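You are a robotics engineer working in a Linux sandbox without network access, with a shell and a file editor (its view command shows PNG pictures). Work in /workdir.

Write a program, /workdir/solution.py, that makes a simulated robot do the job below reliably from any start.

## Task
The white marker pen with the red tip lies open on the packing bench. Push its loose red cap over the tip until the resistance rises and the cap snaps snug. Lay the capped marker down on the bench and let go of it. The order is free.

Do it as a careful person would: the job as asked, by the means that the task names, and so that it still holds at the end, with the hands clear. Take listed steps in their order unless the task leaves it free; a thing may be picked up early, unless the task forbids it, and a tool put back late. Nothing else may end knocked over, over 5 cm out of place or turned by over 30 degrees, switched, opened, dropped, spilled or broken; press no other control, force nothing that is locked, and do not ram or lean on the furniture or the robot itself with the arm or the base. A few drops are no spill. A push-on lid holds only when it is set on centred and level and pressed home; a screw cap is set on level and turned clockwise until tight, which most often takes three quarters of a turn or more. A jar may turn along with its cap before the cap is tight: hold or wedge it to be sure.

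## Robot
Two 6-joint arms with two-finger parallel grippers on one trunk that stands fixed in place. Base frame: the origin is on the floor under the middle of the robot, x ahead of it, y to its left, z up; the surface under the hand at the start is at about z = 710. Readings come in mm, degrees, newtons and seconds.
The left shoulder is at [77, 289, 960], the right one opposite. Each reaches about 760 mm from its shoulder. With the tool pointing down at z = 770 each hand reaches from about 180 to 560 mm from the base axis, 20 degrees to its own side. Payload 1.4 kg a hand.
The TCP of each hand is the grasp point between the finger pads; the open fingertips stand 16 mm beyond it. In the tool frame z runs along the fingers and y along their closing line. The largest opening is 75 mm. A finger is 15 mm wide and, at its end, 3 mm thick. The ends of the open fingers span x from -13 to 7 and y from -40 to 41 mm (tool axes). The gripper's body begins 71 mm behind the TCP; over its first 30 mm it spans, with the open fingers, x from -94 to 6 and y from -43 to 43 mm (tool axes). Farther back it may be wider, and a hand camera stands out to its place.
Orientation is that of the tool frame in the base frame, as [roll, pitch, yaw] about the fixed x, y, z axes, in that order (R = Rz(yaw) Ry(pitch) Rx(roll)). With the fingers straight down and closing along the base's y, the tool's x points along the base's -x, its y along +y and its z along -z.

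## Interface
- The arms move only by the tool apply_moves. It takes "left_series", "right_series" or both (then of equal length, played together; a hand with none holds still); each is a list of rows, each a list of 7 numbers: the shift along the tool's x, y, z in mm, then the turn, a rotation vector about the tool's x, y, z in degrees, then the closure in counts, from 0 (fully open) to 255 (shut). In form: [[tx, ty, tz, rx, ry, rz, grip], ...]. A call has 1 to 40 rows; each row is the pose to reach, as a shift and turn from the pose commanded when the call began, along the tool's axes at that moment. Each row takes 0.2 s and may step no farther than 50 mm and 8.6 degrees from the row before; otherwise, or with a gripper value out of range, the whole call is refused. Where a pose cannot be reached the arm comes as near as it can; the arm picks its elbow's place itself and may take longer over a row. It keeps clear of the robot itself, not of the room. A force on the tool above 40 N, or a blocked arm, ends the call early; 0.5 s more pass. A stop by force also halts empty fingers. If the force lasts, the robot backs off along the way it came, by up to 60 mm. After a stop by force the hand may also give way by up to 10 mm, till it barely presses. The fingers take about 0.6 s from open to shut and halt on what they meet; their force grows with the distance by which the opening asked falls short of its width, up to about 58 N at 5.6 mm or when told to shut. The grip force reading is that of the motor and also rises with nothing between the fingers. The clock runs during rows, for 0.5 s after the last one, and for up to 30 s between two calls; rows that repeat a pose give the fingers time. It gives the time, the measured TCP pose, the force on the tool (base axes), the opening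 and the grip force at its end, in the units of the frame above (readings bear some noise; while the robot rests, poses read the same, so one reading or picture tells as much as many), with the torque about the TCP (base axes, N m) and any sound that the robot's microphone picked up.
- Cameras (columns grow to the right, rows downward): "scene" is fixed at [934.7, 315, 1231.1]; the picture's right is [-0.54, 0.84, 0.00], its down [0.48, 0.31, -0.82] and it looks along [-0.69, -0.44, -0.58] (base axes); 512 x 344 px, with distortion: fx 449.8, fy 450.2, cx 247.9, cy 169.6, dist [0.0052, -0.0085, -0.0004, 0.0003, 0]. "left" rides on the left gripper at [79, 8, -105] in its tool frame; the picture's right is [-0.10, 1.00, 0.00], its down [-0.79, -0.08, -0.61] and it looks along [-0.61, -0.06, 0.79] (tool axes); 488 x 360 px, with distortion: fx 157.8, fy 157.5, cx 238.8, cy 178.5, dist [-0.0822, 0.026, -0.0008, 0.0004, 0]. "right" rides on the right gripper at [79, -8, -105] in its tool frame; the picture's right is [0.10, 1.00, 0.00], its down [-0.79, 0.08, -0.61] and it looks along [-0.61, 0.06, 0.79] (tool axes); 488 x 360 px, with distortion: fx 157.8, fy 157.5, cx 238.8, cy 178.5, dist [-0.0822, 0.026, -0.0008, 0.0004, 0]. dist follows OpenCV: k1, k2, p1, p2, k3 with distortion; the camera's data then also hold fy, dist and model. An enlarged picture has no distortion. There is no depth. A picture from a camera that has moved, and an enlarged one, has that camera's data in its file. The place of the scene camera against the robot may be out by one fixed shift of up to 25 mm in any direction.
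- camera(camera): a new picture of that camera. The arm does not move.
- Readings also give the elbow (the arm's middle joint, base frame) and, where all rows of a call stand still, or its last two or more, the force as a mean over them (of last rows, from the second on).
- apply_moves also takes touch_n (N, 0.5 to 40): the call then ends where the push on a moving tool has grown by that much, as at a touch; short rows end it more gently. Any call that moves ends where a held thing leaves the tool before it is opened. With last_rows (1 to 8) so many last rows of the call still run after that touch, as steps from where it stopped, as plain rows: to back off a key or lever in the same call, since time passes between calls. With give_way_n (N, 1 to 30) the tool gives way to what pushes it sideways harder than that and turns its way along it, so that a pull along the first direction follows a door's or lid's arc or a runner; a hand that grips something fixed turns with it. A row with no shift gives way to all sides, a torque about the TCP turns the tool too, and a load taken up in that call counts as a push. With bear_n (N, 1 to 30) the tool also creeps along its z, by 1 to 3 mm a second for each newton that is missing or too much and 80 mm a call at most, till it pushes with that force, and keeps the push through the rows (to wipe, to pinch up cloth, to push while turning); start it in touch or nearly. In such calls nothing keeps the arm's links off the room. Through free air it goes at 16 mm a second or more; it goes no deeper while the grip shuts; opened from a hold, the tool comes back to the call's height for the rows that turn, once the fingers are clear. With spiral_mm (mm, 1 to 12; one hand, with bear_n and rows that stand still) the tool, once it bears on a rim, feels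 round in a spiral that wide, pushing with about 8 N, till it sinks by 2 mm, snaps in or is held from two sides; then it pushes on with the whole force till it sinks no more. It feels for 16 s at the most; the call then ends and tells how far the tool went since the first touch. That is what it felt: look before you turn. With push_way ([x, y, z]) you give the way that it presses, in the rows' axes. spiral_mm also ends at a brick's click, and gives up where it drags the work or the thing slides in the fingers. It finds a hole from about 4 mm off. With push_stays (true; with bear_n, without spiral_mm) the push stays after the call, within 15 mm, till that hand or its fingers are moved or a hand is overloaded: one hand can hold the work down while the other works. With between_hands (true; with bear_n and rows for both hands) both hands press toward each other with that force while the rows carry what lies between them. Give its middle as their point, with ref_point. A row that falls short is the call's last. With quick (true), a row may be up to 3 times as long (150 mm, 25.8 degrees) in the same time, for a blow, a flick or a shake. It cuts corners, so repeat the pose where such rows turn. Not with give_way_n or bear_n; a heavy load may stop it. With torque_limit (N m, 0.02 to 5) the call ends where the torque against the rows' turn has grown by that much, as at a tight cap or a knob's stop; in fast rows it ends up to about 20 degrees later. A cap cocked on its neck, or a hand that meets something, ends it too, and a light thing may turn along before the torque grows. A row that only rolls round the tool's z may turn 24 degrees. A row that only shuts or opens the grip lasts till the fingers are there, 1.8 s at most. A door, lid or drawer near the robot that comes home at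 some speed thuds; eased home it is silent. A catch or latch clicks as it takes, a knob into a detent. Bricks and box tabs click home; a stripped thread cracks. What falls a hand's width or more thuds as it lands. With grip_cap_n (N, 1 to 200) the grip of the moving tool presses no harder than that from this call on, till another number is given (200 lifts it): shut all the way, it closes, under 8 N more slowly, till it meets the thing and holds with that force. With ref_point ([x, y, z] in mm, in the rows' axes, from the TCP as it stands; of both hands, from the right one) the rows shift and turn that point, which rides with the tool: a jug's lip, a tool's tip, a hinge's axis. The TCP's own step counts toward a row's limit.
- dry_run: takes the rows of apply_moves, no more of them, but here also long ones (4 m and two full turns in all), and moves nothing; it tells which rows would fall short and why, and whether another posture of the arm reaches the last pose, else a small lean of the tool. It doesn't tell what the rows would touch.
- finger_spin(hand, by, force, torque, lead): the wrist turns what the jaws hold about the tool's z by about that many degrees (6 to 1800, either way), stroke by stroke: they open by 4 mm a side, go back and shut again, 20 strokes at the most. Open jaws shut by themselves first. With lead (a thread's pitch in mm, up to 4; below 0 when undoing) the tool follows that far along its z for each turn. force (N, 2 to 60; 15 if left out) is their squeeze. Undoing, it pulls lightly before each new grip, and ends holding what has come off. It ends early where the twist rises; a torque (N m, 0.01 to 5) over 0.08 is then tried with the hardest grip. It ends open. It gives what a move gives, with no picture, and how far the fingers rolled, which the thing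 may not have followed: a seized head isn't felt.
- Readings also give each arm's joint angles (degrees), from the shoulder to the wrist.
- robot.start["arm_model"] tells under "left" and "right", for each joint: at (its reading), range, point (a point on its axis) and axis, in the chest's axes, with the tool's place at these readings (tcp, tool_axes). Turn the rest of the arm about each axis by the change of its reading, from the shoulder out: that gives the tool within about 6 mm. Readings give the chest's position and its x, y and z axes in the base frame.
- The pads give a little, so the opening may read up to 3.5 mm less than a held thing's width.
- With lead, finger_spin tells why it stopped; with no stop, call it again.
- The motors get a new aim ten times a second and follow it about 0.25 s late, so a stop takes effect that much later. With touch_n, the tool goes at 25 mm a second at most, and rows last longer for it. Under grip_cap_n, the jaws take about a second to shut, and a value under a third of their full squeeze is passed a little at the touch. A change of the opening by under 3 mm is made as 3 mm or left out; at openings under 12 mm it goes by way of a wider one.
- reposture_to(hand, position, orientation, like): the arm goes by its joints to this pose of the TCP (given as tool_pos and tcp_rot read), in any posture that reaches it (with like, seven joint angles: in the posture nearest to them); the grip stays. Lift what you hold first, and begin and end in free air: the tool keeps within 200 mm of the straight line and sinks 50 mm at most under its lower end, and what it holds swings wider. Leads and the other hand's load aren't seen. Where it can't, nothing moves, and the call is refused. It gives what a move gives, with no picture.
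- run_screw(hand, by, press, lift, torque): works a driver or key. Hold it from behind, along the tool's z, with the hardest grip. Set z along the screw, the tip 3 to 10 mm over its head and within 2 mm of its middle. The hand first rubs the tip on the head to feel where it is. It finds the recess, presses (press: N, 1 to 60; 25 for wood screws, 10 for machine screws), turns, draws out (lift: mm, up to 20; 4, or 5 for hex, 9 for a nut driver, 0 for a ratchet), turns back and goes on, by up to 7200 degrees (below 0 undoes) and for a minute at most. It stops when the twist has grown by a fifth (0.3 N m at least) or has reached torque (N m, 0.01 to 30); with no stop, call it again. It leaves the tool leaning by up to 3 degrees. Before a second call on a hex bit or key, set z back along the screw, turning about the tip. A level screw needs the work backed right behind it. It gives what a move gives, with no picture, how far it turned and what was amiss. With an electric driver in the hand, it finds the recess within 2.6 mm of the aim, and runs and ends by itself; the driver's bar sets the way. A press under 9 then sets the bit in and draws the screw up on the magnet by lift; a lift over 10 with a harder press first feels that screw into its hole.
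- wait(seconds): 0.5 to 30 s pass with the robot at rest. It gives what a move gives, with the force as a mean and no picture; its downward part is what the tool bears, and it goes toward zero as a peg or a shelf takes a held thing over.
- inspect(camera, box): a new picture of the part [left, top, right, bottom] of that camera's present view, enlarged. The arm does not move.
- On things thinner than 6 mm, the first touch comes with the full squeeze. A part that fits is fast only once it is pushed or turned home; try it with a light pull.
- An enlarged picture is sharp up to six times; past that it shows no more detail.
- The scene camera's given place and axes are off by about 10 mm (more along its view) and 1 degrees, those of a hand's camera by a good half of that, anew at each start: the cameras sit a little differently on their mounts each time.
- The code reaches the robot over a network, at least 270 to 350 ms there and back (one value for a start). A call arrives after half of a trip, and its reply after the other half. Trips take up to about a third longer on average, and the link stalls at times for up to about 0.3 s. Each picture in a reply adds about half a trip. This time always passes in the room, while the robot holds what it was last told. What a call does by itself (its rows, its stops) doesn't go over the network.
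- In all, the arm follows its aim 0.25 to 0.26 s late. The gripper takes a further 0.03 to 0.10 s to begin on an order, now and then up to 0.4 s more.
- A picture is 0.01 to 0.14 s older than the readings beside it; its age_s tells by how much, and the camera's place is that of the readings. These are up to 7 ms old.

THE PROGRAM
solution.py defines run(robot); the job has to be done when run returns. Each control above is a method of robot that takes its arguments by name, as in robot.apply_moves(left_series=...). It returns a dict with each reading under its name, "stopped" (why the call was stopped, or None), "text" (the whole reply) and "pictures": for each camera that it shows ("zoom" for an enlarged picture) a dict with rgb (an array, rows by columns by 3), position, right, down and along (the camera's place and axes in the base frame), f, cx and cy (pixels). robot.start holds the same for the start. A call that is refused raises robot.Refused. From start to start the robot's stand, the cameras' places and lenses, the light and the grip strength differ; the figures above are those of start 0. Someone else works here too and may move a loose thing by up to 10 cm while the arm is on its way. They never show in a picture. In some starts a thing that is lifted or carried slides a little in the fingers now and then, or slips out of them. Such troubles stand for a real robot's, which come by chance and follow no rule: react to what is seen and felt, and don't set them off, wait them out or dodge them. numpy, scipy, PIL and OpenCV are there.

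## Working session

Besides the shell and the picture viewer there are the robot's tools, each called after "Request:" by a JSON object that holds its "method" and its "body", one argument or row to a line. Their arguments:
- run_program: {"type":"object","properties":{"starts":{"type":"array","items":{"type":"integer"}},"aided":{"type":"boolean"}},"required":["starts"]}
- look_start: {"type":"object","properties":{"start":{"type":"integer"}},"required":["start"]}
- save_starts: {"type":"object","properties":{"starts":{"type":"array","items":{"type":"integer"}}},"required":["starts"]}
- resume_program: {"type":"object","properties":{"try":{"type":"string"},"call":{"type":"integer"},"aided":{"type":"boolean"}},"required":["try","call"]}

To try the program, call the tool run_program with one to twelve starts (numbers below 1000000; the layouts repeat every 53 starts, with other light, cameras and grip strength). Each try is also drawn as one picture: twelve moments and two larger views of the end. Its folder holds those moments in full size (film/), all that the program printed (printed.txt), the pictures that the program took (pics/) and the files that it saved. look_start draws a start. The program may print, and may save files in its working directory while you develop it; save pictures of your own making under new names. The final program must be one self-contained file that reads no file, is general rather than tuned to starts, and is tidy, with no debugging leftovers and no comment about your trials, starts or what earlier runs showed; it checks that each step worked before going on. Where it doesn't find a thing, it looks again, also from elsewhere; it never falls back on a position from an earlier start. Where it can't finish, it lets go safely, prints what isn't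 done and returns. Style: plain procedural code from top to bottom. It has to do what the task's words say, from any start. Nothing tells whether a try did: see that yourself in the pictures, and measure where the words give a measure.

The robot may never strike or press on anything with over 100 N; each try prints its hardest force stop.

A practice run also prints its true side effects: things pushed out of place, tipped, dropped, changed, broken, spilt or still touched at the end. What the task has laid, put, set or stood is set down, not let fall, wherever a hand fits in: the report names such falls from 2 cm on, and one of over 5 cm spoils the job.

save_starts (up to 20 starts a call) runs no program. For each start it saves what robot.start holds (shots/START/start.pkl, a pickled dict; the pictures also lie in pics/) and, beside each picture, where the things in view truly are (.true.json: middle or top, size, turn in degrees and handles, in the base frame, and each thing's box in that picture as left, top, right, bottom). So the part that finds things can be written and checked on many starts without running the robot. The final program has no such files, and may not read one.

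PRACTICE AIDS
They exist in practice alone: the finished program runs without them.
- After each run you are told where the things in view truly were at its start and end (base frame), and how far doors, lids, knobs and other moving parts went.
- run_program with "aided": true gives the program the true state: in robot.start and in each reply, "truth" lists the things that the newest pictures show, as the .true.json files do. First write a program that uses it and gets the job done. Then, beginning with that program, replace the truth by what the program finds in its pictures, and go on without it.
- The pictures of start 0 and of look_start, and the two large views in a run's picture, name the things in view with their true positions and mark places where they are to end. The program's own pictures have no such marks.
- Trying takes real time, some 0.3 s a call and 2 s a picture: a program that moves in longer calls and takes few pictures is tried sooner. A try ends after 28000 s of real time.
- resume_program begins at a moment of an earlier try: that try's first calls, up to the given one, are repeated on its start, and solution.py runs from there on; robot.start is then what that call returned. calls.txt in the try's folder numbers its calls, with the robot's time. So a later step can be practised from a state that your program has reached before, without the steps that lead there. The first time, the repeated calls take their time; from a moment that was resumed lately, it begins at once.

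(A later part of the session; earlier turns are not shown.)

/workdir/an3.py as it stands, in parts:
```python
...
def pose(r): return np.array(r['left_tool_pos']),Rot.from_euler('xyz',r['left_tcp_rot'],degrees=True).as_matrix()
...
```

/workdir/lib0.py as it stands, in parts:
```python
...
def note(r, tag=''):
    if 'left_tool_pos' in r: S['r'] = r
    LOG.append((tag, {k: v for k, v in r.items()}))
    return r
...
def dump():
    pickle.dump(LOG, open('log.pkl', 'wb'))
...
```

View /workdir/m.png

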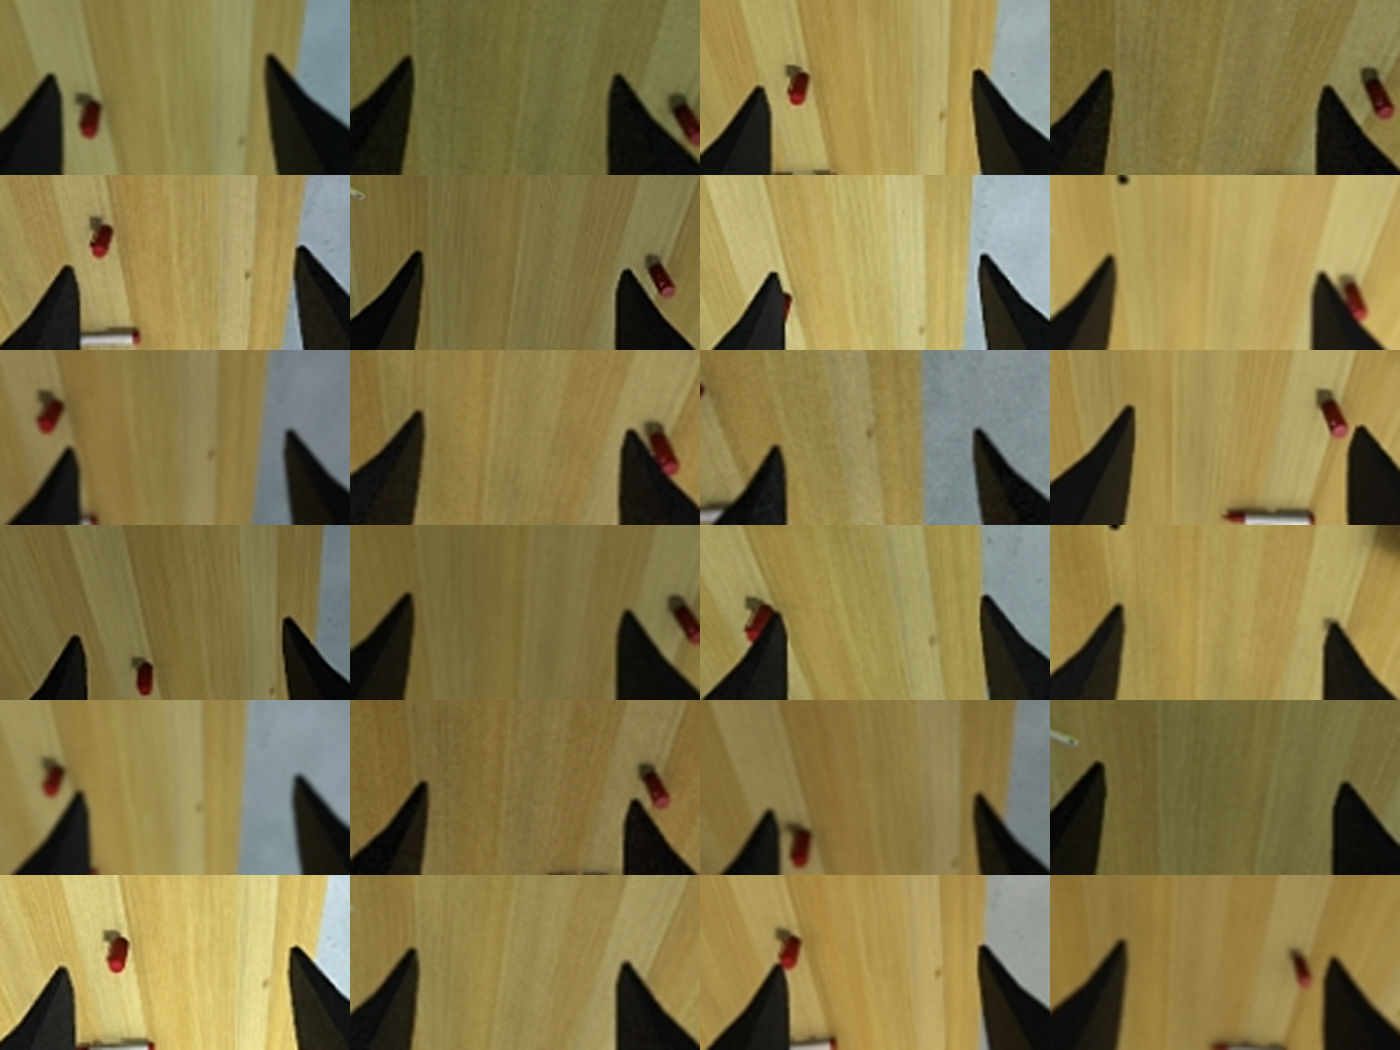

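View /workdir/m2.png

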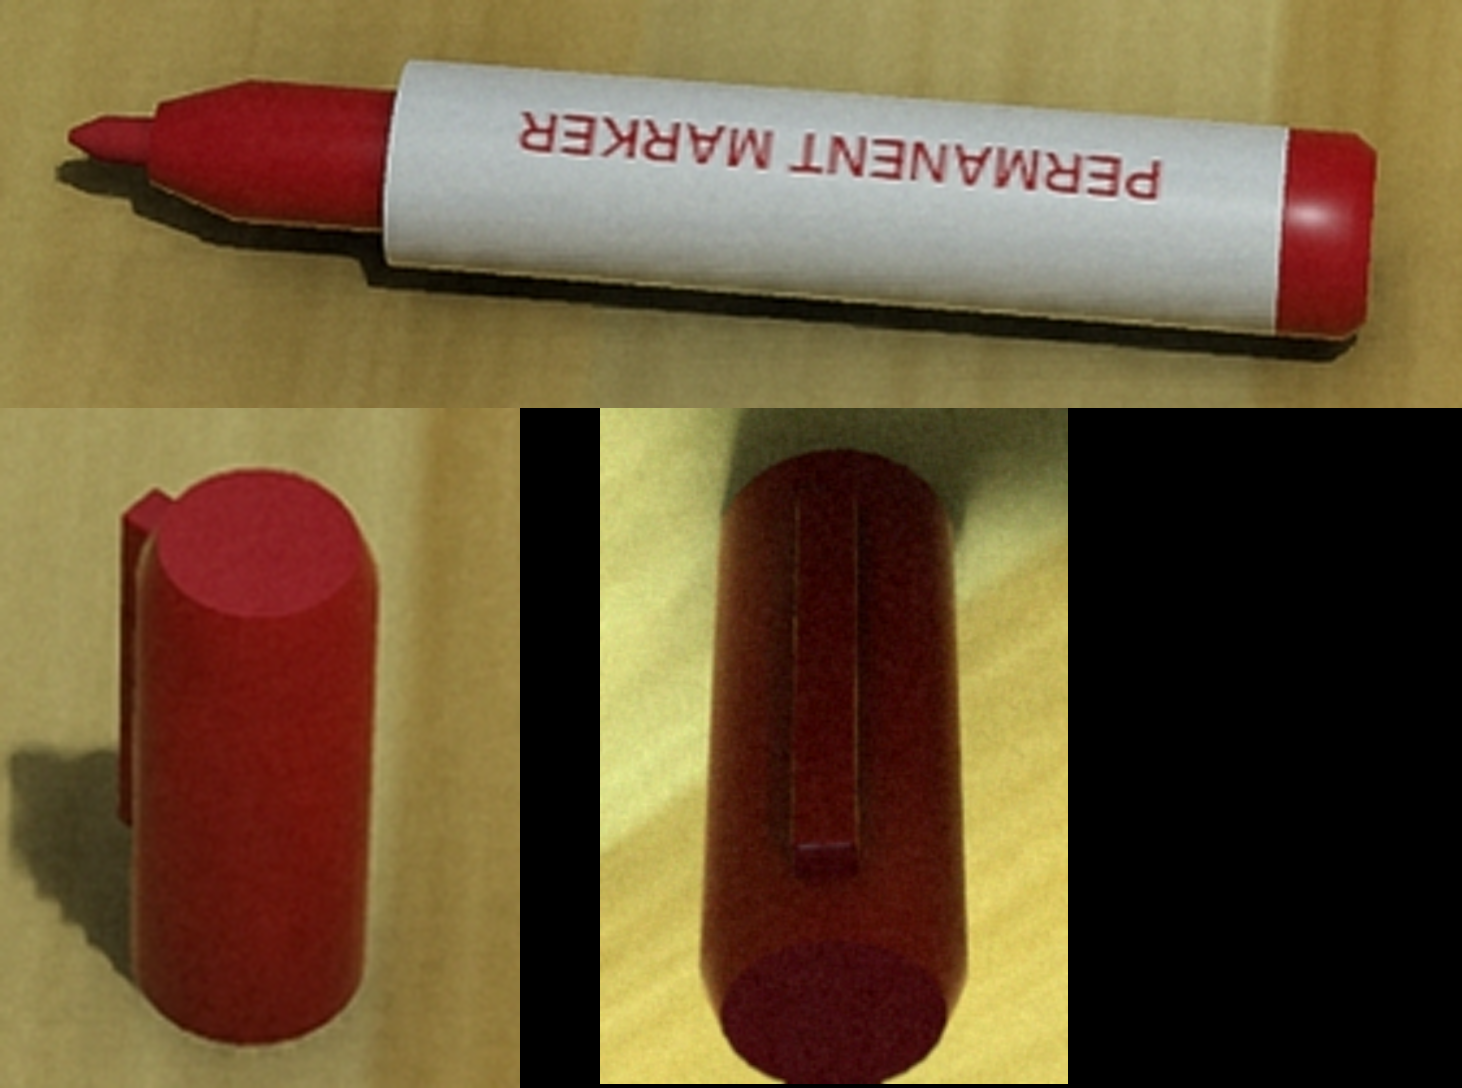

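```bash
mkdir -p /workdir/src; cd /workdir; cat > src/a_head.py <<'E'
"""Caps the marker: one hand holds the pen, the other pushes the cap on, then the pen is laid down.

Lengths are in mm, angles in degrees. A pose is a pair (position, rotation matrix). The z axis of
the pen runs from its butt to its tip, that of the cap from its closed end to its mouth.
"""
import itertools

import cv2
import numpy as np
from scipy.spatial.transform import Rotation

HANDS = ("left", "right")
UP = np.array([0.0, 0.0, 1.0])
BENCH_Z = 710.0

state = {}
E
cat > src/b_geom.py <<'E'


# ---------------------------------------------------------------- geometry

def unit(v):
    v = np.asarray(v, float)
    return v / np.maximum(np.linalg.norm(v, axis=-1, keepdims=True), 1e-9)


def turn(vector):
    return Rotation.from_rotvec(vector, degrees=True).as_matrix()


def turn_of(matrix):
    return Rotation.from_matrix(matrix).as_rotvec(degrees=True)


def turn_onto(a, b):
    """Rotation vector of the shortest turn from direction a to direction b."""
    axis = np.cross(a, b)
    return unit(axis) * np.degrees(np.arctan2(np.linalg.norm(axis), np.dot(a, b)))


def heading(azimuth, elevation=0.0):
    a, e = np.radians(azimuth), np.radians(elevation)
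    return np.array([np.cos(a) * np.cos(e), np.sin(a) * np.cos(e), np.sin(e)])


def frame_along(z, x_hint=UP):
    z = unit(z)
    y = np.cross(z, x_hint)
    y = unit(y if np.linalg.norm(y) > 1e-3 else np.cross(z, [1.0, 0.0, 0.0]))
    return np.column_stack([np.cross(y, z), y, z])


def compose(a, b):
    return a[0] + a[1] @ b[0], a[1] @ b[1]


def inverse(a):
    return -a[1].T @ a[0], a[1].T


def along(pose, distance):
    return pose[0] + distance * pose[1][:, 2]


def tool_rotation(azimuth, lean, roll=0.0):
    """Fingers down, leaning towards the azimuth (which lowers the camera), then rolled about it."""
    return turn([0, 0, azimuth]) @ turn([roll, 0, 0]) @ turn([0, -lean, 0]) @ np.diag([-1.0, 1.0, -1.0])


# ---------------------------------------------------------------- arm model

JOINTS = [0, 1, 3, 4, 5, 6]


def load_arm(start, hand):
    model = start["arm_model"][hand]
    chest, axes = np.array(start["chest position"]), np.array(start["chest axes"]).T
    return {"at": np.array(model["at"])[JOINTS],
            "range": np.array(model["range"])[JOINTS].T,
            "axis": unit(np.array(model["axis"])[JOINTS] @ axes.T),
            "point": np.array(model["point"])[JOINTS] @ axes.T + chest,
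            "tcp": axes @ model["tcp"] + chest,
            "rotation": Rotation.from_matrix(axes @ np.array(model["tool_axes"]).T).as_matrix()}


def forward(hand, q):
    """Tool positions, rotations, Jacobians (per radian) and joint points for rows of joint angles."""
    arm, q = state[hand], np.atleast_2d(q)
    rotation, shift = np.tile(np.eye(3), (len(q), 1, 1)), np.zeros((len(q), 3))
    axes, points = [], []
    for axis, point, angle in zip(arm["axis"], arm["point"], (q - arm["at"]).T):
        axes.append(rotation @ axis)
        points.append(rotation @ point + shift)
        rotation = rotation @ turn(np.outer(angle, axis))
        shift = points[-1] - rotation @ point
    tcp = rotation @ arm["tcp"] + shift
    axes, points = np.stack(axes, 1), np.stack(points, 1)
    jacobian = np.concatenate([np.cross(axes, tcp[:, None] - points), axes], 2).transpose(0, 2, 1)
    return tcp, rotation @ arm["rotation"], jacobian, points


def pose_at(hand, q):
    position, rotation = forward(hand, q)[:2]
    return position[0], rotation[0]


def solve_joints(hand, poses, seed, rounds=25):
    """Joint angles for each pose, and by how much each is missed."""
    positions, rotations = np.array([p[0] for p in poses]), np.array([p[1] for p in poses])
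    q = np.tile(np.array(seed, float), (len(poses), 1))
    weight = np.array([1, 1, 1, 200, 200, 200.0])
    for _ in range(rounds):
        position, rotation, jacobian, _ = forward(hand, q)
        miss = np.c_[positions - position, np.radians(turn_of(rotations @ rotation.transpose(0, 2, 1)))] * weight
        jacobian = jacobian * weight[:, None]
        normal = jacobian.transpose(0, 2, 1) @ jacobian + 150 * np.eye(6)
        step = np.degrees(np.linalg.solve(normal, jacobian.transpose(0, 2, 1) @ miss[..., None])[..., 0])
        step *= 25 / np.maximum(np.abs(step).max(1, keepdims=True), 25)
        q = np.clip(q + step, *state[hand]["range"])
    return q, np.linalg.norm(miss, axis=1)
E
cat > asm.py <<'E'
import pickle
exec(open('src/a_head.py').read()+open('src/b_geom.py').read())
np.set_printoptions(precision=2,suppress=True,linewidth=200)
D=pickle.load(open('shots/0/start.pkl','rb'))
for h in HANDS: state[h]=load_arm(D,h)
seed=[30,50,90,0,90,0]
def inhand(d,p0): return (np.array(p0,float),frame_along(d,[0,1,0]))
tL,tR=48,25
d=np.array([-np.cos(np.radians(tL)),0,np.sin(np.radians(tL))]); m=np.array([np.sin(np.radians(tR)),0,np.cos(np.radians(tR))])
TL=inhand(d,np.array([0,0,8])+d*45)   # shoulder
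TR=inhand(m,m*30)
CAM=np.array([86,0,-114])
res=[]
for J in [(420,40,810),(500,40,810),(560,40,810)]:
  for az in range(-130,-49,20):
    for el in (-20,0,15,30,45):
        a=heading(az,el); out={}
        for h,T,sg in (('left',TL,1),('right',TR,-1)):
            rolls=np.arange(-180,180,10)
            poses=[compose((np.array(J,float),frame_along(sg*a)@turn([0,0,r])),inverse(T)) for r in rolls]
            q,e=solve_joints(h,poses,seed,40)
            p,R,Jc,pts=forward(h,q)
            lo,hi=state[h]['range']; marg=np.minimum(q-lo,hi-q).min(1)
            lever=np.einsum('nij,ni->nj',Jc,np.c_[np.tile(a,(len(q),1)),np.cross(J-p,a)])
            cam=p+R@CAM
            low=np.min([cam[:,2]-14,(p+R@[-94,45,-80])[:,2],(p+R@[-94,-45,-80])[:,2],(p+R@[6,45,-80])[:,2],(p+R@[6,-45,-80])[:,2],pts[:,3,2]-40,pts[:,4,2]-40],0)-710
            ok=(e<.5)&(marg>15)&(low>25)&(q[:,2]>35)
            cd=cam-J; cd=unit(cd-np.outer(cd@a,a)); cel=np.degrees(np.arcsin(cd[:,2]))
            out[h]=[(np.linalg.norm(lever[i,3:]),rolls[i],cel[i],cd[i,0],q[i].round(0),lever[i].round(0),low[i]) for i in np.where(ok)[0]]
        if out['left'] and out['right']:
            l=min(out['left'],key=lambda x:x[0]); r=max(out['right'],key=lambda x:x[2])
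            print(J,az,el,'L lev %.0f roll %d camel %.0f'%l[:3],l[4],l[5][3:],'| R lev %.0f roll %d camel %.0f camx %.1f'%r[:4],r[4],r[5][3:],'low %.0f'%r[6])
E
python3 asm.py
```

```text
(420, 40, 810) -110 15 L lev 148 roll -40 camel 38 [ 12.  44. 139. -63.  27. -76.] [ -28. -145.   -0.] | R lev 31 roll 20 camel 19 camx -0.9 [ 33.  45. 139. -71.  79.  97.] [ 8. 30. -0.] low 79
(420, 40, 810) -90 15 L lev 144 roll -90 camel 75 [ 13.  36. 117.   4.  30. -64.] [ -55. -134.   -0.] | R lev 32 roll 50 camel 48 camx -0.6 [ 24.  42. 122. -31.  52. 102.] [11. 30. -0.] low 71
(420, 40, 810) -70 0 L lev 128 roll -150 camel 30 [ 10.  61.  75.  64.  21. -45.] [ -73. -105.   -0.] | R lev 30 roll 90 camel 90 camx 0.0 [20. 65. 78. 38. 25. 89.] [-1. 30. -0.] low 49
(420, 40, 810) -70 15 L lev 120 roll -130 camel 48 [ 10.  47. 104.  20.  18. -40.] [-73. -95.  -0.] | R lev 30 roll 90 camel 75 camx -0.1 [21. 57. 80. 41. 40. 92.] [ 2. 30. -0.] low 87
(420, 40, 810) -50 0 L lev 109 roll -150 camel 30 [ 10.  41. 119. -11.  23.  10.] [-106.   25.   -0.] | R lev 38 roll 50 camel 50 camx -0.5 [20. 82. 44. 64. 19. 38.] [-33.  19.  -0.] low 32
(420, 40, 810) -50 15 L lev 110 roll -140 camel 38 [ 10.  45. 130. -49.  22.  15.] [-102.   40.   -0.] | R lev 39 roll 70 camel 65 camx -0.4 [22. 76. 42. 71. 39. 53.] [-30.  24.  -0.] low 75
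(500, 40, 810) -110 15 L lev 147 roll -30 camel 29 [ 10.  56. 122. -71.  27. -73.] [ -35. -142.   -0.] | R lev 32 roll 30 camel 29 camx -0.8 [ 26.  48. 120. -51.  72. 102.] [13. 30. -0.] low 74
(500, 40, 810) -90 0 L lev 149 roll -110 camel 70 [ 13.  66.  47.  71.  39. -70.] [ -49. -140.   -0.] | R lev 31 roll 20 camel 20 camx -0.9 [ 19.  66. 104. -68.  43.  99.] [ 8. 30. -0.] low 40
(500, 40, 810) -90 15 L lev 145 roll -80 camel 72 [ 11.  43. 105.  -1.  32. -64.] [ -57. -134.   -0.] | R lev 31 roll 50 camel 48 camx -0.6 [ 20.  52. 100. -15.  49.  98.] [ 8. 30. -0.] low 71
(500, 40, 810) -70 0 L lev 136 roll -130 camel 50 [ 11.  61.  63.  55.  31. -40.] [-96. -96.  -0.] | R lev 31 roll 70 camel 70 camx -0.3 [17. 77. 53. 37. 24. 82.] [-6. 30. -0.] low 36
(500, 40, 810) -70 15 L lev 125 roll -130 camel 48 [  8.  62.  72.  42.  18. -45.] [ -67. -105.   -0.] | R lev 31 roll 80 camel 72 camx -0.3 [18. 75. 43. 57. 40. 83.] [-6. 30. -0.] low 80
(560, 40, 810) -110 15 L lev 147 roll -30 camel 29 [  9.  61. 105. -58.  26. -74.] [ -32. -143.   -0.] | R lev 32 roll 30 camel 29 camx -0.8 [ 23.  54. 104. -40.  69. 101.] [11. 30. -0.] low 74
(560, 40, 810) -90 0 L lev 150 roll -90 camel 90 [ 13.  61.  57.  49.  44. -71.] [ -50. -141.   -0.] | R lev 32 roll 30 camel 30 camx -0.9 [ 17.  71.  85. -47.  40. 103.] [11. 30. -0.] low 35
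(560, 40, 810) -90 15 L lev 146 roll -80 camel 72 [ 10.  54.  84.  12.  31. -66.] [ -52. -136.   -0.] | R lev 31 roll 60 camel 57 camx -0.5 [ 18.  62.  75.   7.  47. 101.] [10. 30. -0.] low 72
(560, 40, 810) -70 0 L lev 142 roll -120 camel 60 [ 11.  70.  42.  59.  36. -41.] [-103.  -98.   -0.] | R lev 31 roll 40 camel 40 camx -0.7 [15. 85. 41. 12. 21. 81.] [-7. 30. -0.] low 32
(560, 40, 810) -70 15 L lev 126 roll -120 camel 57 [  8.  66.  60.  36.  23. -41.] [-81. -97.  -0.] | R lev 35 roll 30 camel 29 camx -0.9 [16. 78. 43. 24. 32. 61.] [-23.  27.  -0.] low 74
```

```bash
cd /workdir; cat > src/c_vision.py <<'E'


# ---------------------------------------------------------------- shapes and their outlines in a picture

PEN_LENGTH, SHOULDER, PEN_RADIUS = 119.0, 89.0, 9.2
CAP_LENGTH, CAP_RADIUS = 46.0, 9.1


def revolve(profile):
    angles = np.radians(np.arange(0, 360, 10))
    return np.array([[r * np.cos(a), r * np.sin(a), z] for z, r in profile for a in angles])


BARREL = revolve([(8, PEN_RADIUS), (SHOULDER, PEN_RADIUS)])
RED_PARTS = {
    "pen": [revolve([(0, 7.7), (1.5, PEN_RADIUS), (8, PEN_RADIUS)]),
            revolve([(SHOULDER, 6.35), (102.5, 6.35), (111, 3.7)]),
            revolve([(111, 2.0), (116, 2.0), (PEN_LENGTH, 0.6)])],
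    "cap": [revolve([(0, 7.5), (3, CAP_RADIUS), (CAP_LENGTH, CAP_RADIUS)]),
            np.array(list(itertools.product((8, 11.2), (-2.2, 2.2), (4, 38))))]}


def project(view, points):
    local = (np.asarray(points) - view["pose"][0]) @ view["pose"][1]
    return view["centre"] + view["f"] * local[..., :2] / np.maximum(local[..., 2:], 1.0)


def ray(view, pixel):
    return view["pose"][1] @ unit(np.append((np.asarray(pixel) - view["centre"]) / view["f"], 1.0))


def hull_distance(view, pose, part, pixels):
    """Signed distance in pixels to the outline of a convex part; negative inside."""
    corners = cv2.convexHull(project(view, pose[0] + part @ pose[1].T).astype(np.float32))[:, 0].astype(float)
    sides = np.roll(corners, -1, 0) - corners
    normals = unit(np.c_[sides[:, 1], -sides[:, 0]])
    return (pixels @ normals.T - (corners * normals).sum(1)).max(1)


def outline_distances(view, things, pixels):
    """Signed distances of pixels to what the things show of red, and of white."""
    barrel = white = red = np.full(len(pixels), 1e4)
    if "pen" in things:
        barrel = white = hull_distance(view, things["pen"], BARREL, pixels)
        camera_z = (view["pose"][0] - things["pen"][0]) @ things["pen"][1][:, 2]
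    for name, pose in things.items():
        for i, part in enumerate(RED_PARTS[name]):
            distance = hull_distance(view, pose, part, pixels)
            if "pen" in things and (camera_z < 8 if (name, i) == ("pen", 0) else camera_z > SHOULDER):
                white = np.maximum(white, -distance)
            else:
                distance = np.maximum(distance, -barrel)
            red = np.minimum(red, distance)
    return red, white


def colour_masks(rgb):
    r, g, b = cv2.GaussianBlur(rgb.astype(np.float32), (0, 0), 1.0).transpose(2, 0, 1)
    red = (r - np.maximum(g, b)) / (r + g + 12) > 0.3
    white = (b > 0.74 * np.maximum(r, g)) & (g > 0.4 * np.median(g))
    return red, white & ~red


def edge_points(rgb, mask, most=260):
    """Points along the border of a mask, each moved onto the steepest change of colour, and their normals."""
    kernel = np.ones((3, 3), np.uint8)
    mask = cv2.morphologyEx(mask.astype(np.uint8), cv2.MORPH_OPEN, kernel)
    contours = [c[:, 0] for c in cv2.findContours(mask, cv2.RETR_EXTERNAL, cv2.CHAIN_APPROX_NONE)[0] if len(c) > 30]
    if not contours:
        return np.zeros((0, 2)), np.zeros((0, 2))
    points = np.vstack(contours).astype(float)
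    tangents = unit(np.vstack([np.roll(c, -3, 0) - np.roll(c, 3, 0) for c in contours]))
    keep = np.flatnonzero((points > 5).all(1) & (points < np.array(mask.shape[::-1]) - 6).all(1))
    keep = keep[::len(keep) // most + 1]
    points, tangents = points[keep], tangents[keep]
    if not len(points):
        return points, tangents
    normals = np.c_[-tangents[:, 1], tangents[:, 0]]
    offsets = np.arange(-4, 5.01, 0.25)
    image = cv2.GaussianBlur(rgb.astype(np.float32), (0, 0), 0.8)
    profile = 0
    for side in (-1.5, 0, 1.5):
        at = (points + side * tangents)[:, None] + offsets[:, None] * normals[:, None]
        profile = profile + cv2.remap(image, at.astype(np.float32), None, cv2.INTER_LINEAR)
    change = np.linalg.norm(profile[:, 4:] - profile[:, :-4], axis=2) * np.exp(-(offsets[2:-2] - 0.5) ** 2 / 18)
    return points + offsets[2:-2][change.argmax(1), None] * normals, normals


def make_view(picture, pose):
    rgb = picture["rgb"]
    red, white = colour_masks(rgb)
    points, normals = edge_points(rgb, red)
    return {"pose": pose, "f": picture["f"], "centre": np.array([picture["cx"], picture["cy"]]),
            "rgb": rgb, "red": red, "white": white, "points": points, "normals": normals}


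def nudge(pose, change, pivot):
    rotation = turn(change[3:])
    return pivot + rotation @ (pose[0] - pivot) + change[:3], rotation @ pose[1]


def fit(views, things, spreads, reach=30.0, camera_spread=(30.0, 5.0)):
    """Moves the things until their red outlines lie on the red edges of the views.

    The spreads say how far each thing may stray from its given pose (shift, tilt, roll). All views
    but the first may move as a whole too. Gives the new poses, the moved views and, for each view,
    the share of its edge points that are explained."""
    pivots = {name: along(pose, SHOULDER if name == "pen" else CAP_LENGTH / 2) for name, pose in things.items()}
    middle = np.mean(list(pivots.values()), 0)
    spread = np.concatenate([np.repeat(spreads[name], (3, 2, 1)) for name in things]
                            + [np.repeat(camera_spread, 3)] * (len(views) - 1))

    def placed(x):
        x = x.reshape(-1, 6)
        moved = {}
        for (name, pose), c in zip(things.items(), x):
            rolled = pose[0], pose[1] @ turn([0, 0, c[5]])
            moved[name] = nudge(rolled, np.r_[c[:3], pose[1][:, :2] @ c[3:5]], pivots[name])
        return moved, views[:1] + [dict(v, pose=nudge(v["pose"], c, middle))
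                                   for v, c in zip(views[1:], x[len(things):])]

    def misses(x, outward=0.0):
        moved, seen = placed(x)
        return np.concatenate([outline_distances(v, moved, v["points"] + outward * v["normals"])[0] for v in seen])

    x = np.zeros(len(spread))
    for scale in np.r_[np.geomspace(reach, 1.0, 10), [1.0] * 3]:
        miss = misses(x)
        facing = misses(x, 1.0) - miss > 0.6
        weight = facing / (1 + (miss / scale) ** 2) ** 2 / (2.0 * scale) ** 2
        slopes = np.column_stack([(misses(x + 0.1 * e) - miss) / 0.1 for e in np.eye(len(x))])
        normal = slopes.T @ (weight[:, None] * slopes) + np.diag(spread ** -2.0)
        step = np.linalg.solve(normal, slopes.T @ (weight * miss) + x / spread ** 2)
        x -= step / max(1.0, np.abs(step).max() / 12)
    moved, seen = placed(x)
    return moved, seen, [explained(v, moved) for v in seen]


def explained(view, things):
    """Number of edge points that lie on the things' outline, the nearer the more each counts."""
    miss = outline_distances(view, things, view["points"])[0]
    return float(np.sum(1 / (1 + miss ** 2)))
E
cat > dev.py <<'E'
import pickle, json, glob, os, time
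exec(''.join(open(f).read() for f in sorted(glob.glob('/workdir/src/*.py'))))
np.set_printoptions(precision=2,suppress=True,linewidth=200)
def basepose(c):
    return np.array(c['position']), Rotation.from_matrix(np.array([c['right'],c['down'],c['along']]).T).as_matrix()
def draw(view,things,gain=1.4):
    H,W=view['rgb'].shape[:2]
    im=(255*(view['rgb'][:,:,::-1]/255.)**(1/gain)).astype(np.uint8).copy()
    px=np.stack(np.meshgrid(np.arange(W),np.arange(H)),-1).reshape(-1,2).astype(float)
    if things:
        r,w=outline_distances(view,things,px)
        for d,col in ((r,(0,255,0)),(w,(255,128,0))):
            m=(d.reshape(H,W)<0).astype(np.uint8)
            im[(m-cv2.erode(m,np.ones((3,3),np.uint8)))>0]=col
    for p in view['points']: im[int(round(p[1])),int(round(p[0]))]=(255,0,255)
    return im
def sheet(ims,out='m.png',cols=3,scale=1):
    o=[]
    for a in ims:
        c=np.zeros((360,512,3),np.uint8); c[:a.shape[0],:a.shape[1]]=a[:360,:512]; o.append(c)
    while len(o)%cols: o.append(np.zeros_like(o[0]))
    m=np.vstack([np.hstack(o[i:i+cols]) for i in range(0,len(o),cols)])
    if scale!=1: m=cv2.resize(m,None,fx=scale,fy=scale,interpolation=cv2.INTER_AREA if scale<1 else cv2.INTER_NEAREST)
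    cv2.imwrite('/workdir/'+out,m)
E
cat > t1.py <<'E'
exec(open('dev.py').read())
A=[r['pictures']['zoom'] for t,r in pickle.load(open('runs/003_start0/log.pkl','rb')) if 'zoom' in r.get('pictures',{})]
B=[r['pictures']['zoom'] for t,r in pickle.load(open('runs/004_start15/log.pkl','rb')) if 'zoom' in r.get('pictures',{})]
pen=(np.array([651,49.5,719.]),frame_along([0,-1,0]))
cap=(np.array([490,29,756.]),frame_along([0,0,-1],heading(-135)))
ims=[]
for z,name,pose in [(A[0],'pen',pen),(B[0],'pen',pen),(B[8],'pen',pen),(A[2],'cap',cap),(B[1],'cap',cap),(B[5],'cap',cap)]:
    v=make_view(z,basepose(z))
    H,W=v['red'].shape
    px=np.stack(np.meshgrid(np.arange(0,W,3),np.arange(0,H,3)),-1).reshape(-1,2).astype(float)
    r=outline_distances(v,{name:pose},px)[0]
    c0=project(v,along(pose,60 if name=='pen' else 23)); c1=np.argwhere(v['red']).mean(0)[::-1]
    if (r<0).any(): c0=px[r<0].mean(0)
    dist=np.linalg.norm(pose[0]-v['pose'][0])
    p=(pose[0]+dist*(ray(v,c1)-ray(v,c0)),pose[1])
    t=time.time()
    th,vs,sc=fit([v],{name:p},{name:(30,10,20)})
    print(name,th[name][0],th[name][1][:,2],th[name][1][:,0],sc,len(v['points']),time.time()-t)
    m=outline_distances(v,th,v['points'])[0]; print('   ',np.percentile(m,[5,25,50,75,95]))
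    ims.append(draw(v,th))
sheet(ims)
E
python3 t1.py
```

```text
pen [634.93  44.07 727.48] [ 0.   -1.    0.02] [-0.04  0.02  1.  ] [135.35623989212988] 172 0.06314253807067871
    [-0.77 -0.24  0.1   0.35  2.86]
pen [625.53  44.08 711.55] [ 0.02 -1.    0.04] [0.08 0.04 1.  ] [158.37077973093545] 199 0.057779788970947266
    [-5.87 -0.5  -0.14  0.17  0.55]
pen [658.06  47.09 729.45] [ 0.02 -1.    0.05] [0.01 0.05 1.  ] [116.90290401161424] 150 0.056691884994506836
    [-2.46 -0.73 -0.12  0.18  0.53]
cap [494.74  45.81 752.9 ] [ 0.01 -0.01 -1.  ] [-0.73 -0.68 -0.01] [98.3599538037342] 175 0.031508445739746094
    [-8.17 -4.38 -0.36  0.14  0.57]
cap [468.9   25.23 756.5 ] [-0.02 -0.01 -1.  ] [-0.61 -0.79  0.01] [127.63079752475463] 189 0.031178951263427734
    [-3.96 -1.97 -0.2   0.11  0.39]
cap [497.41  22.51 769.97] [ 0.05  0.01 -1.  ] [-0.6  -0.8  -0.04] [120.3857481118473] 146 0.0308225154876709
    [-1.38 -0.38 -0.05  0.18  0.43]
```

View /workdir/m.png

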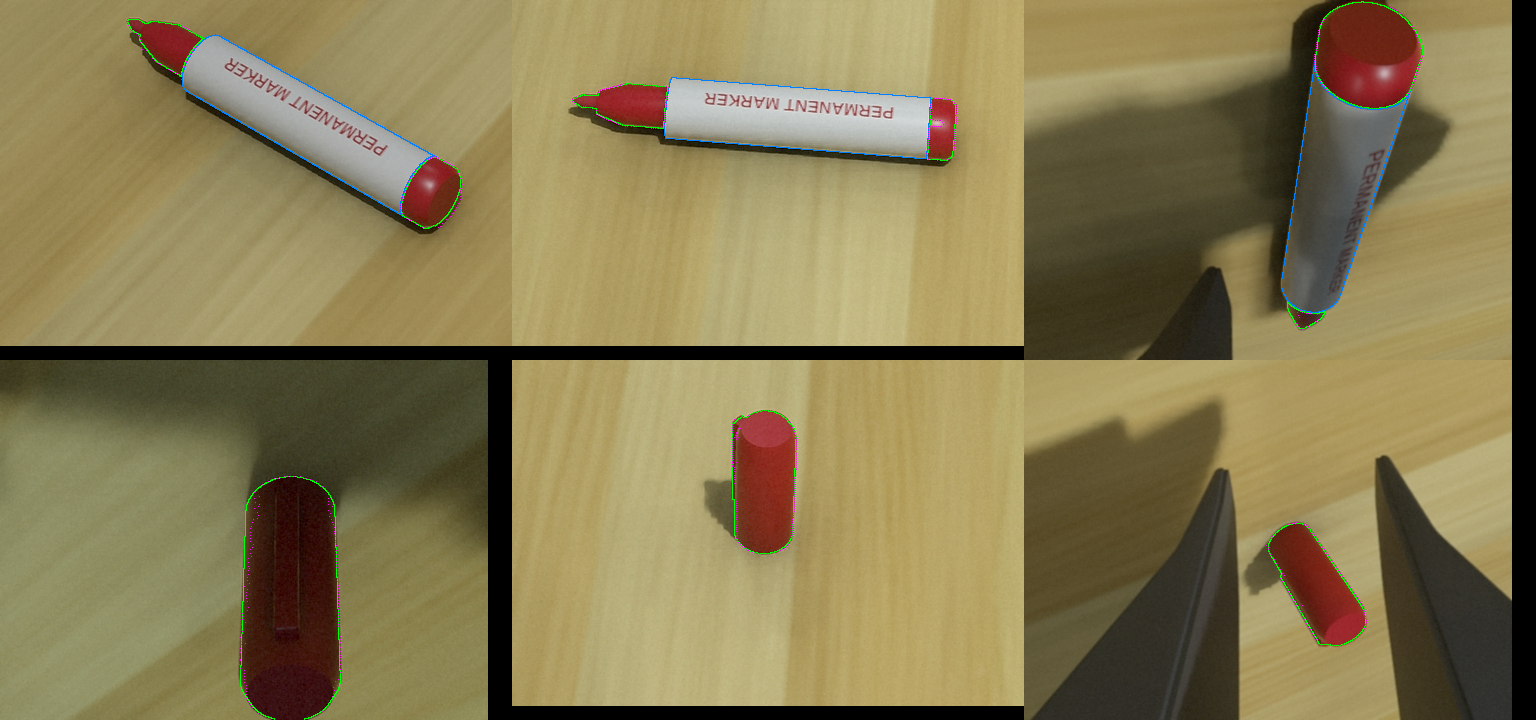

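```bash
cd /workdir; cat > t2.py <<'E'
exec(open('dev.py').read())
def redness(rgb):
    r, g, b = cv2.GaussianBlur(rgb.astype(np.float32), (0, 0), 1.0).transpose(2, 0, 1)
    return (r - np.maximum(g, b)) / (r + g + 6), b/np.maximum(r,g+1e-3), g
for s in range(40):
    d=pickle.load(open(f'shots/{s}/start.pkl','rb'))
    o=[]
    for h in ['scene','left','right']:
        c=d['pictures'][h]; x,w,g=redness(c['rgb'])
        wood=(w<.7)&(x<.3)&(g>15)
        o.append(f"{h} {np.percentile(x[wood],[5,50,99])} w {np.percentile(w[wood],[50,95])} g {np.median(g[wood]):.0f}")
    print(s,' | '.join(o))
A=[r['pictures']['zoom'] for t,r in pickle.load(open('runs/003_start0/log.pkl','rb')) if 'zoom' in r.get('pictures',{})]
x=redness(A[2]['rgb'])[0]
print(x[250,235:262]); print(A[2]['rgb'][250,235:262].T)
E
python3 t2.py
```

```text
0 scene [0.04 0.07 0.14] w [0.44 0.57] g 103 | left [0.   0.03 0.09] w [0.51 0.65] g 115 | right [-0.02  0.02  0.15] w [0.49 0.63] g 91
1 scene [0.03 0.06 0.09] w [0.46 0.58] g 117 | left [0.03 0.06 0.13] w [0.47 0.63] g 126 | right [0.01 0.05 0.15] w [0.48 0.62] g 101
2 scene [0.03 0.06 0.12] w [0.48 0.6 ] g 116 | left [0.03 0.06 0.13] w [0.49 0.63] g 115 | right [0.01 0.05 0.18] w [0.49 0.65] g 91
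3 scene [0.02 0.05 0.09] w [0.51 0.64] g 151 | left [0.02 0.05 0.13] w [0.52 0.66] g 150 | right [0.03 0.06 0.2 ] w [0.49 0.64] g 145
4 scene [0.03 0.06 0.13] w [0.47 0.6 ] g 110 | left [0.04 0.07 0.14] w [0.46 0.59] g 99 | right [0.04 0.07 0.16] w [0.46 0.61] g 100
5 scene [0.03 0.06 0.12] w [0.5  0.64] g 132 | left [0.04 0.07 0.16] w [0.45 0.6 ] g 105 | right [0.04 0.07 0.16] w [0.48 0.62] g 122
6 scene [0.04 0.07 0.12] w [0.47 0.59] g 111 | left [0.02 0.06 0.18] w [0.47 0.6 ] g 97 | right [0.02 0.06 0.18] w [0.47 0.6 ] g 100
7 scene [0.   0.03 0.09] w [0.51 0.64] g 134 | left [0.03 0.05 0.13] w [0.47 0.61] g 120 | right [0.03 0.07 0.18] w [0.46 0.63] g 121
8 scene [0.06 0.09 0.16] w [0.43 0.55] g 112 | left [0.03 0.06 0.13] w [0.48 0.62] g 110 | right [0.05 0.09 0.19] w [0.43 0.58] g 88
9 scene [0.05 0.08 0.14] w [0.44 0.56] g 112 | left [0.05 0.08 0.15] w [0.44 0.58] g 99 | right [-0.    0.04  0.17] w [0.49 0.63] g 96
10 scene [0.05 0.08 0.15] w [0.45 0.57] g 128 | left [0.03 0.05 0.13] w [0.5  0.65] g 158 | right [0.03 0.06 0.19] w [0.49 0.64] g 116
11 scene [0.05 0.08 0.16] w [0.44 0.56] g 123 | left [0.06 0.09 0.17] w [0.42 0.56] g 116 | right [0.05 0.09 0.21] w [0.43 0.57] g 104
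12 scene [0.02 0.04 0.11] w [0.5  0.63] g 134 | left [0.03 0.06 0.13] w [0.47 0.62] g 118 | right [0.01 0.05 0.2 ] w [0.49 0.64] g 118
13 scene [0.05 0.07 0.14] w [0.45 0.59] g 128 | left [0.04 0.07 0.16] w [0.44 0.58] g 107 | right [0.04 0.07 0.2 ] w [0.45 0.61] g 124
14 scene [0.05 0.08 0.15] w [0.45 0.58] g 127 | left [0.05 0.08 0.15] w [0.44 0.6 ] g 123 | right [0.03 0.06 0.19] w [0.47 0.62] g 111
15 scene [0.03 0.06 0.12] w [0.47 0.6 ] g 141 | left [0.04 0.07 0.14] w [0.47 0.61] g 133 | right [0.02 0.05 0.18] w [0.52 0.66] g 137
16 scene [0.05 0.08 0.15] w [0.43 0.56] g 125 | left [0.05 0.09 0.18] w [0.41 0.54] g 108 | right [0.04 0.08 0.18] w [0.43 0.58] g 107
17 scene [-0.01  0.02  0.08] w [0.56 0.68] g 130 | left [0.02 0.05 0.12] w [0.51 0.65] g 104 | right [0.02 0.05 0.19] w [0.5  0.64] g 106
18 scene [0.06 0.09 0.17] w [0.44 0.58] g 134 | left [0.05 0.08 0.2 ] w [0.43 0.57] g 99 | right [0.04 0.07 0.18] w [0.44 0.58] g 100
19 scene [0.05 0.08 0.14] w [0.43 0.55] g 107 | left [0.05 0.08 0.16] w [0.43 0.57] g 102 | right [0.04 0.07 0.15] w [0.43 0.57] g 86
20 scene [0.04 0.06 0.12] w [0.52 0.65] g 174 | left [0.02 0.05 0.12] w [0.52 0.67] g 131 | right [0.04 0.07 0.18] w [0.5  0.64] g 108
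21 scene [0.02 0.05 0.11] w [0.51 0.64] g 111 | left [0.01 0.04 0.11] w [0.52 0.66] g 98 | right [0.01 0.04 0.13] w [0.53 0.67] g 99
22 scene [0.02 0.05 0.1 ] w [0.5  0.63] g 120 | left [0.   0.03 0.1 ] w [0.52 0.67] g 109 | right [0.03 0.06 0.16] w [0.49 0.63] g 98
23 scene [0.05 0.08 0.15] w [0.43 0.6 ] g 145 | left [0.03 0.06 0.13] w [0.46 0.62] g 115 | right [0.03 0.07 0.16] w [0.44 0.58] g 109
24 scene [0.04 0.07 0.1 ] w [0.46 0.58] g 125 | left [0.02 0.05 0.13] w [0.5  0.65] g 117 | right [0.03 0.08 0.21] w [0.46 0.63] g 117
25 scene [0.01 0.04 0.1 ] w [0.5  0.63] g 114 | left [0.02 0.05 0.12] w [0.48 0.62] g 103 | right [0.01 0.05 0.16] w [0.48 0.62] g 91
26 scene [0.04 0.07 0.13] w [0.5  0.62] g 158 | left [0.03 0.05 0.14] w [0.53 0.66] g 140 | right [0.02 0.05 0.18] w [0.55 0.67] g 163
27 scene [0.02 0.05 0.11] w [0.54 0.67] g 167 | left [0.01 0.04 0.11] w [0.54 0.68] g 133 | right [0.02 0.05 0.2 ] w [0.52 0.66] g 111
28 scene [0.05 0.08 0.12] w [0.42 0.55] g 121 | left [0.05 0.08 0.15] w [0.42 0.56] g 111 | right [0.05 0.08 0.18] w [0.42 0.55] g 110
29 scene [0.04 0.07 0.12] w [0.47 0.6 ] g 126 | left [0.04 0.07 0.15] w [0.47 0.61] g 122 | right [0.04 0.07 0.19] w [0.47 0.61] g 113
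30 scene [0.05 0.07 0.14] w [0.49 0.61] g 174 | left [0.01 0.03 0.1 ] w [0.55 0.68] g 158 | right [0.02 0.05 0.17] w [0.52 0.66] g 154
31 scene [0.03 0.05 0.09] w [0.48 0.6 ] g 133 | left [0.03 0.06 0.13] w [0.46 0.6 ] g 107 | right [0.02 0.06 0.18] w [0.46 0.61] g 91
32 scene [0.02 0.05 0.12] w [0.5  0.63] g 122 | left [0.02 0.05 0.12] w [0.51 0.64] g 116 | right [0.03 0.06 0.14] w [0.5  0.64] g 106
33 scene [0.03 0.06 0.13] w [0.45 0.57] g 103 | left [0.04 0.07 0.14] w [0.44 0.58] g 104 | right [0.02 0.06 0.16] w [0.46 0.6 ] g 96
34 scene [0.02 0.05 0.11] w [0.52 0.64] g 163 | left [0.04 0.06 0.14] w [0.51 0.64] g 147 | right [0.03 0.06 0.2 ] w [0.51 0.66] g 138
35 scene [0.01 0.04 0.09] w [0.51 0.65] g 112 | left [0.01 0.04 0.11] w [0.51 0.65] g 112 | right [0.02 0.05 0.14] w [0.48 0.62] g 101
36 scene [0.04 0.07 0.11] w [0.47 0.59] g 119 | left [0.07 0.1  0.18] w [0.41 0.54] g 87 | right [0.04 0.08 0.19] w [0.43 0.58] g 85
37 scene [0.06 0.09 0.15] w [0.46 0.59] g 147 | left [0.03 0.05 0.13] w [0.51 0.65] g 117 | right [0.05 0.08 0.16] w [0.48 0.61] g 122
38 scene [0.03 0.06 0.12] w [0.44 0.56] g 105 | left [0.05 0.08 0.15] w [0.4  0.54] g 87 | right [0.01 0.05 0.17] w [0.45 0.6 ] g 91
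39 scene [0.05 0.08 0.14] w [0.44 0.56] g 110 | left [0.03 0.06 0.13] w [0.47 0.61] g 119 | right [0.02 0.05 0.17] w [0.47 0.62] g 100
[0.03 0.03 0.03 0.04 0.05 0.07 0.11 0.17 0.22 0.26 0.29 0.31 0.34 0.38 0.4  0.4  0.4  0.42 0.44 0.47 0.5  0.51 0.5  0.49 0.48 0.48 0.48]
[[ 95  93  96  99 101  97  73  59  54  51  48  48  44  41  38  38  40  39  34  38  34  29  33  34  33  33  33]
 [ 91  88  90  92  93  85  58  39  32  29  24  25  20  18  15  13  15  14  10  12  10   6   9  11  10  10   9]
 [ 47  44  46  47  49  47  27  16  15  14  10  11  10   9   5   3   5   5   1   4   2   0   2   4   4   3   4]]
```

```bash
cd /workdir; cat > e4.py <<'E'
def run(robot):
    note(robot.start)
    for h in ('left', 'right'):
        note(robot.inspect(camera=h, box=[168, 125, 308, 228]), 'tips75 '+h)
    note(robot.apply_moves(left_series=[[0,0,0,0,0,0,150]]*5, right_series=[[0,0,0,0,0,0,150]]*5))
    for h in ('left', 'right'):
        note(robot.inspect(camera=h, box=[193, 140, 283, 206]), 'tips31 '+h)
    dump()
E
cat lib0.py e4.py > solution.py
```

```text
(no output)
```

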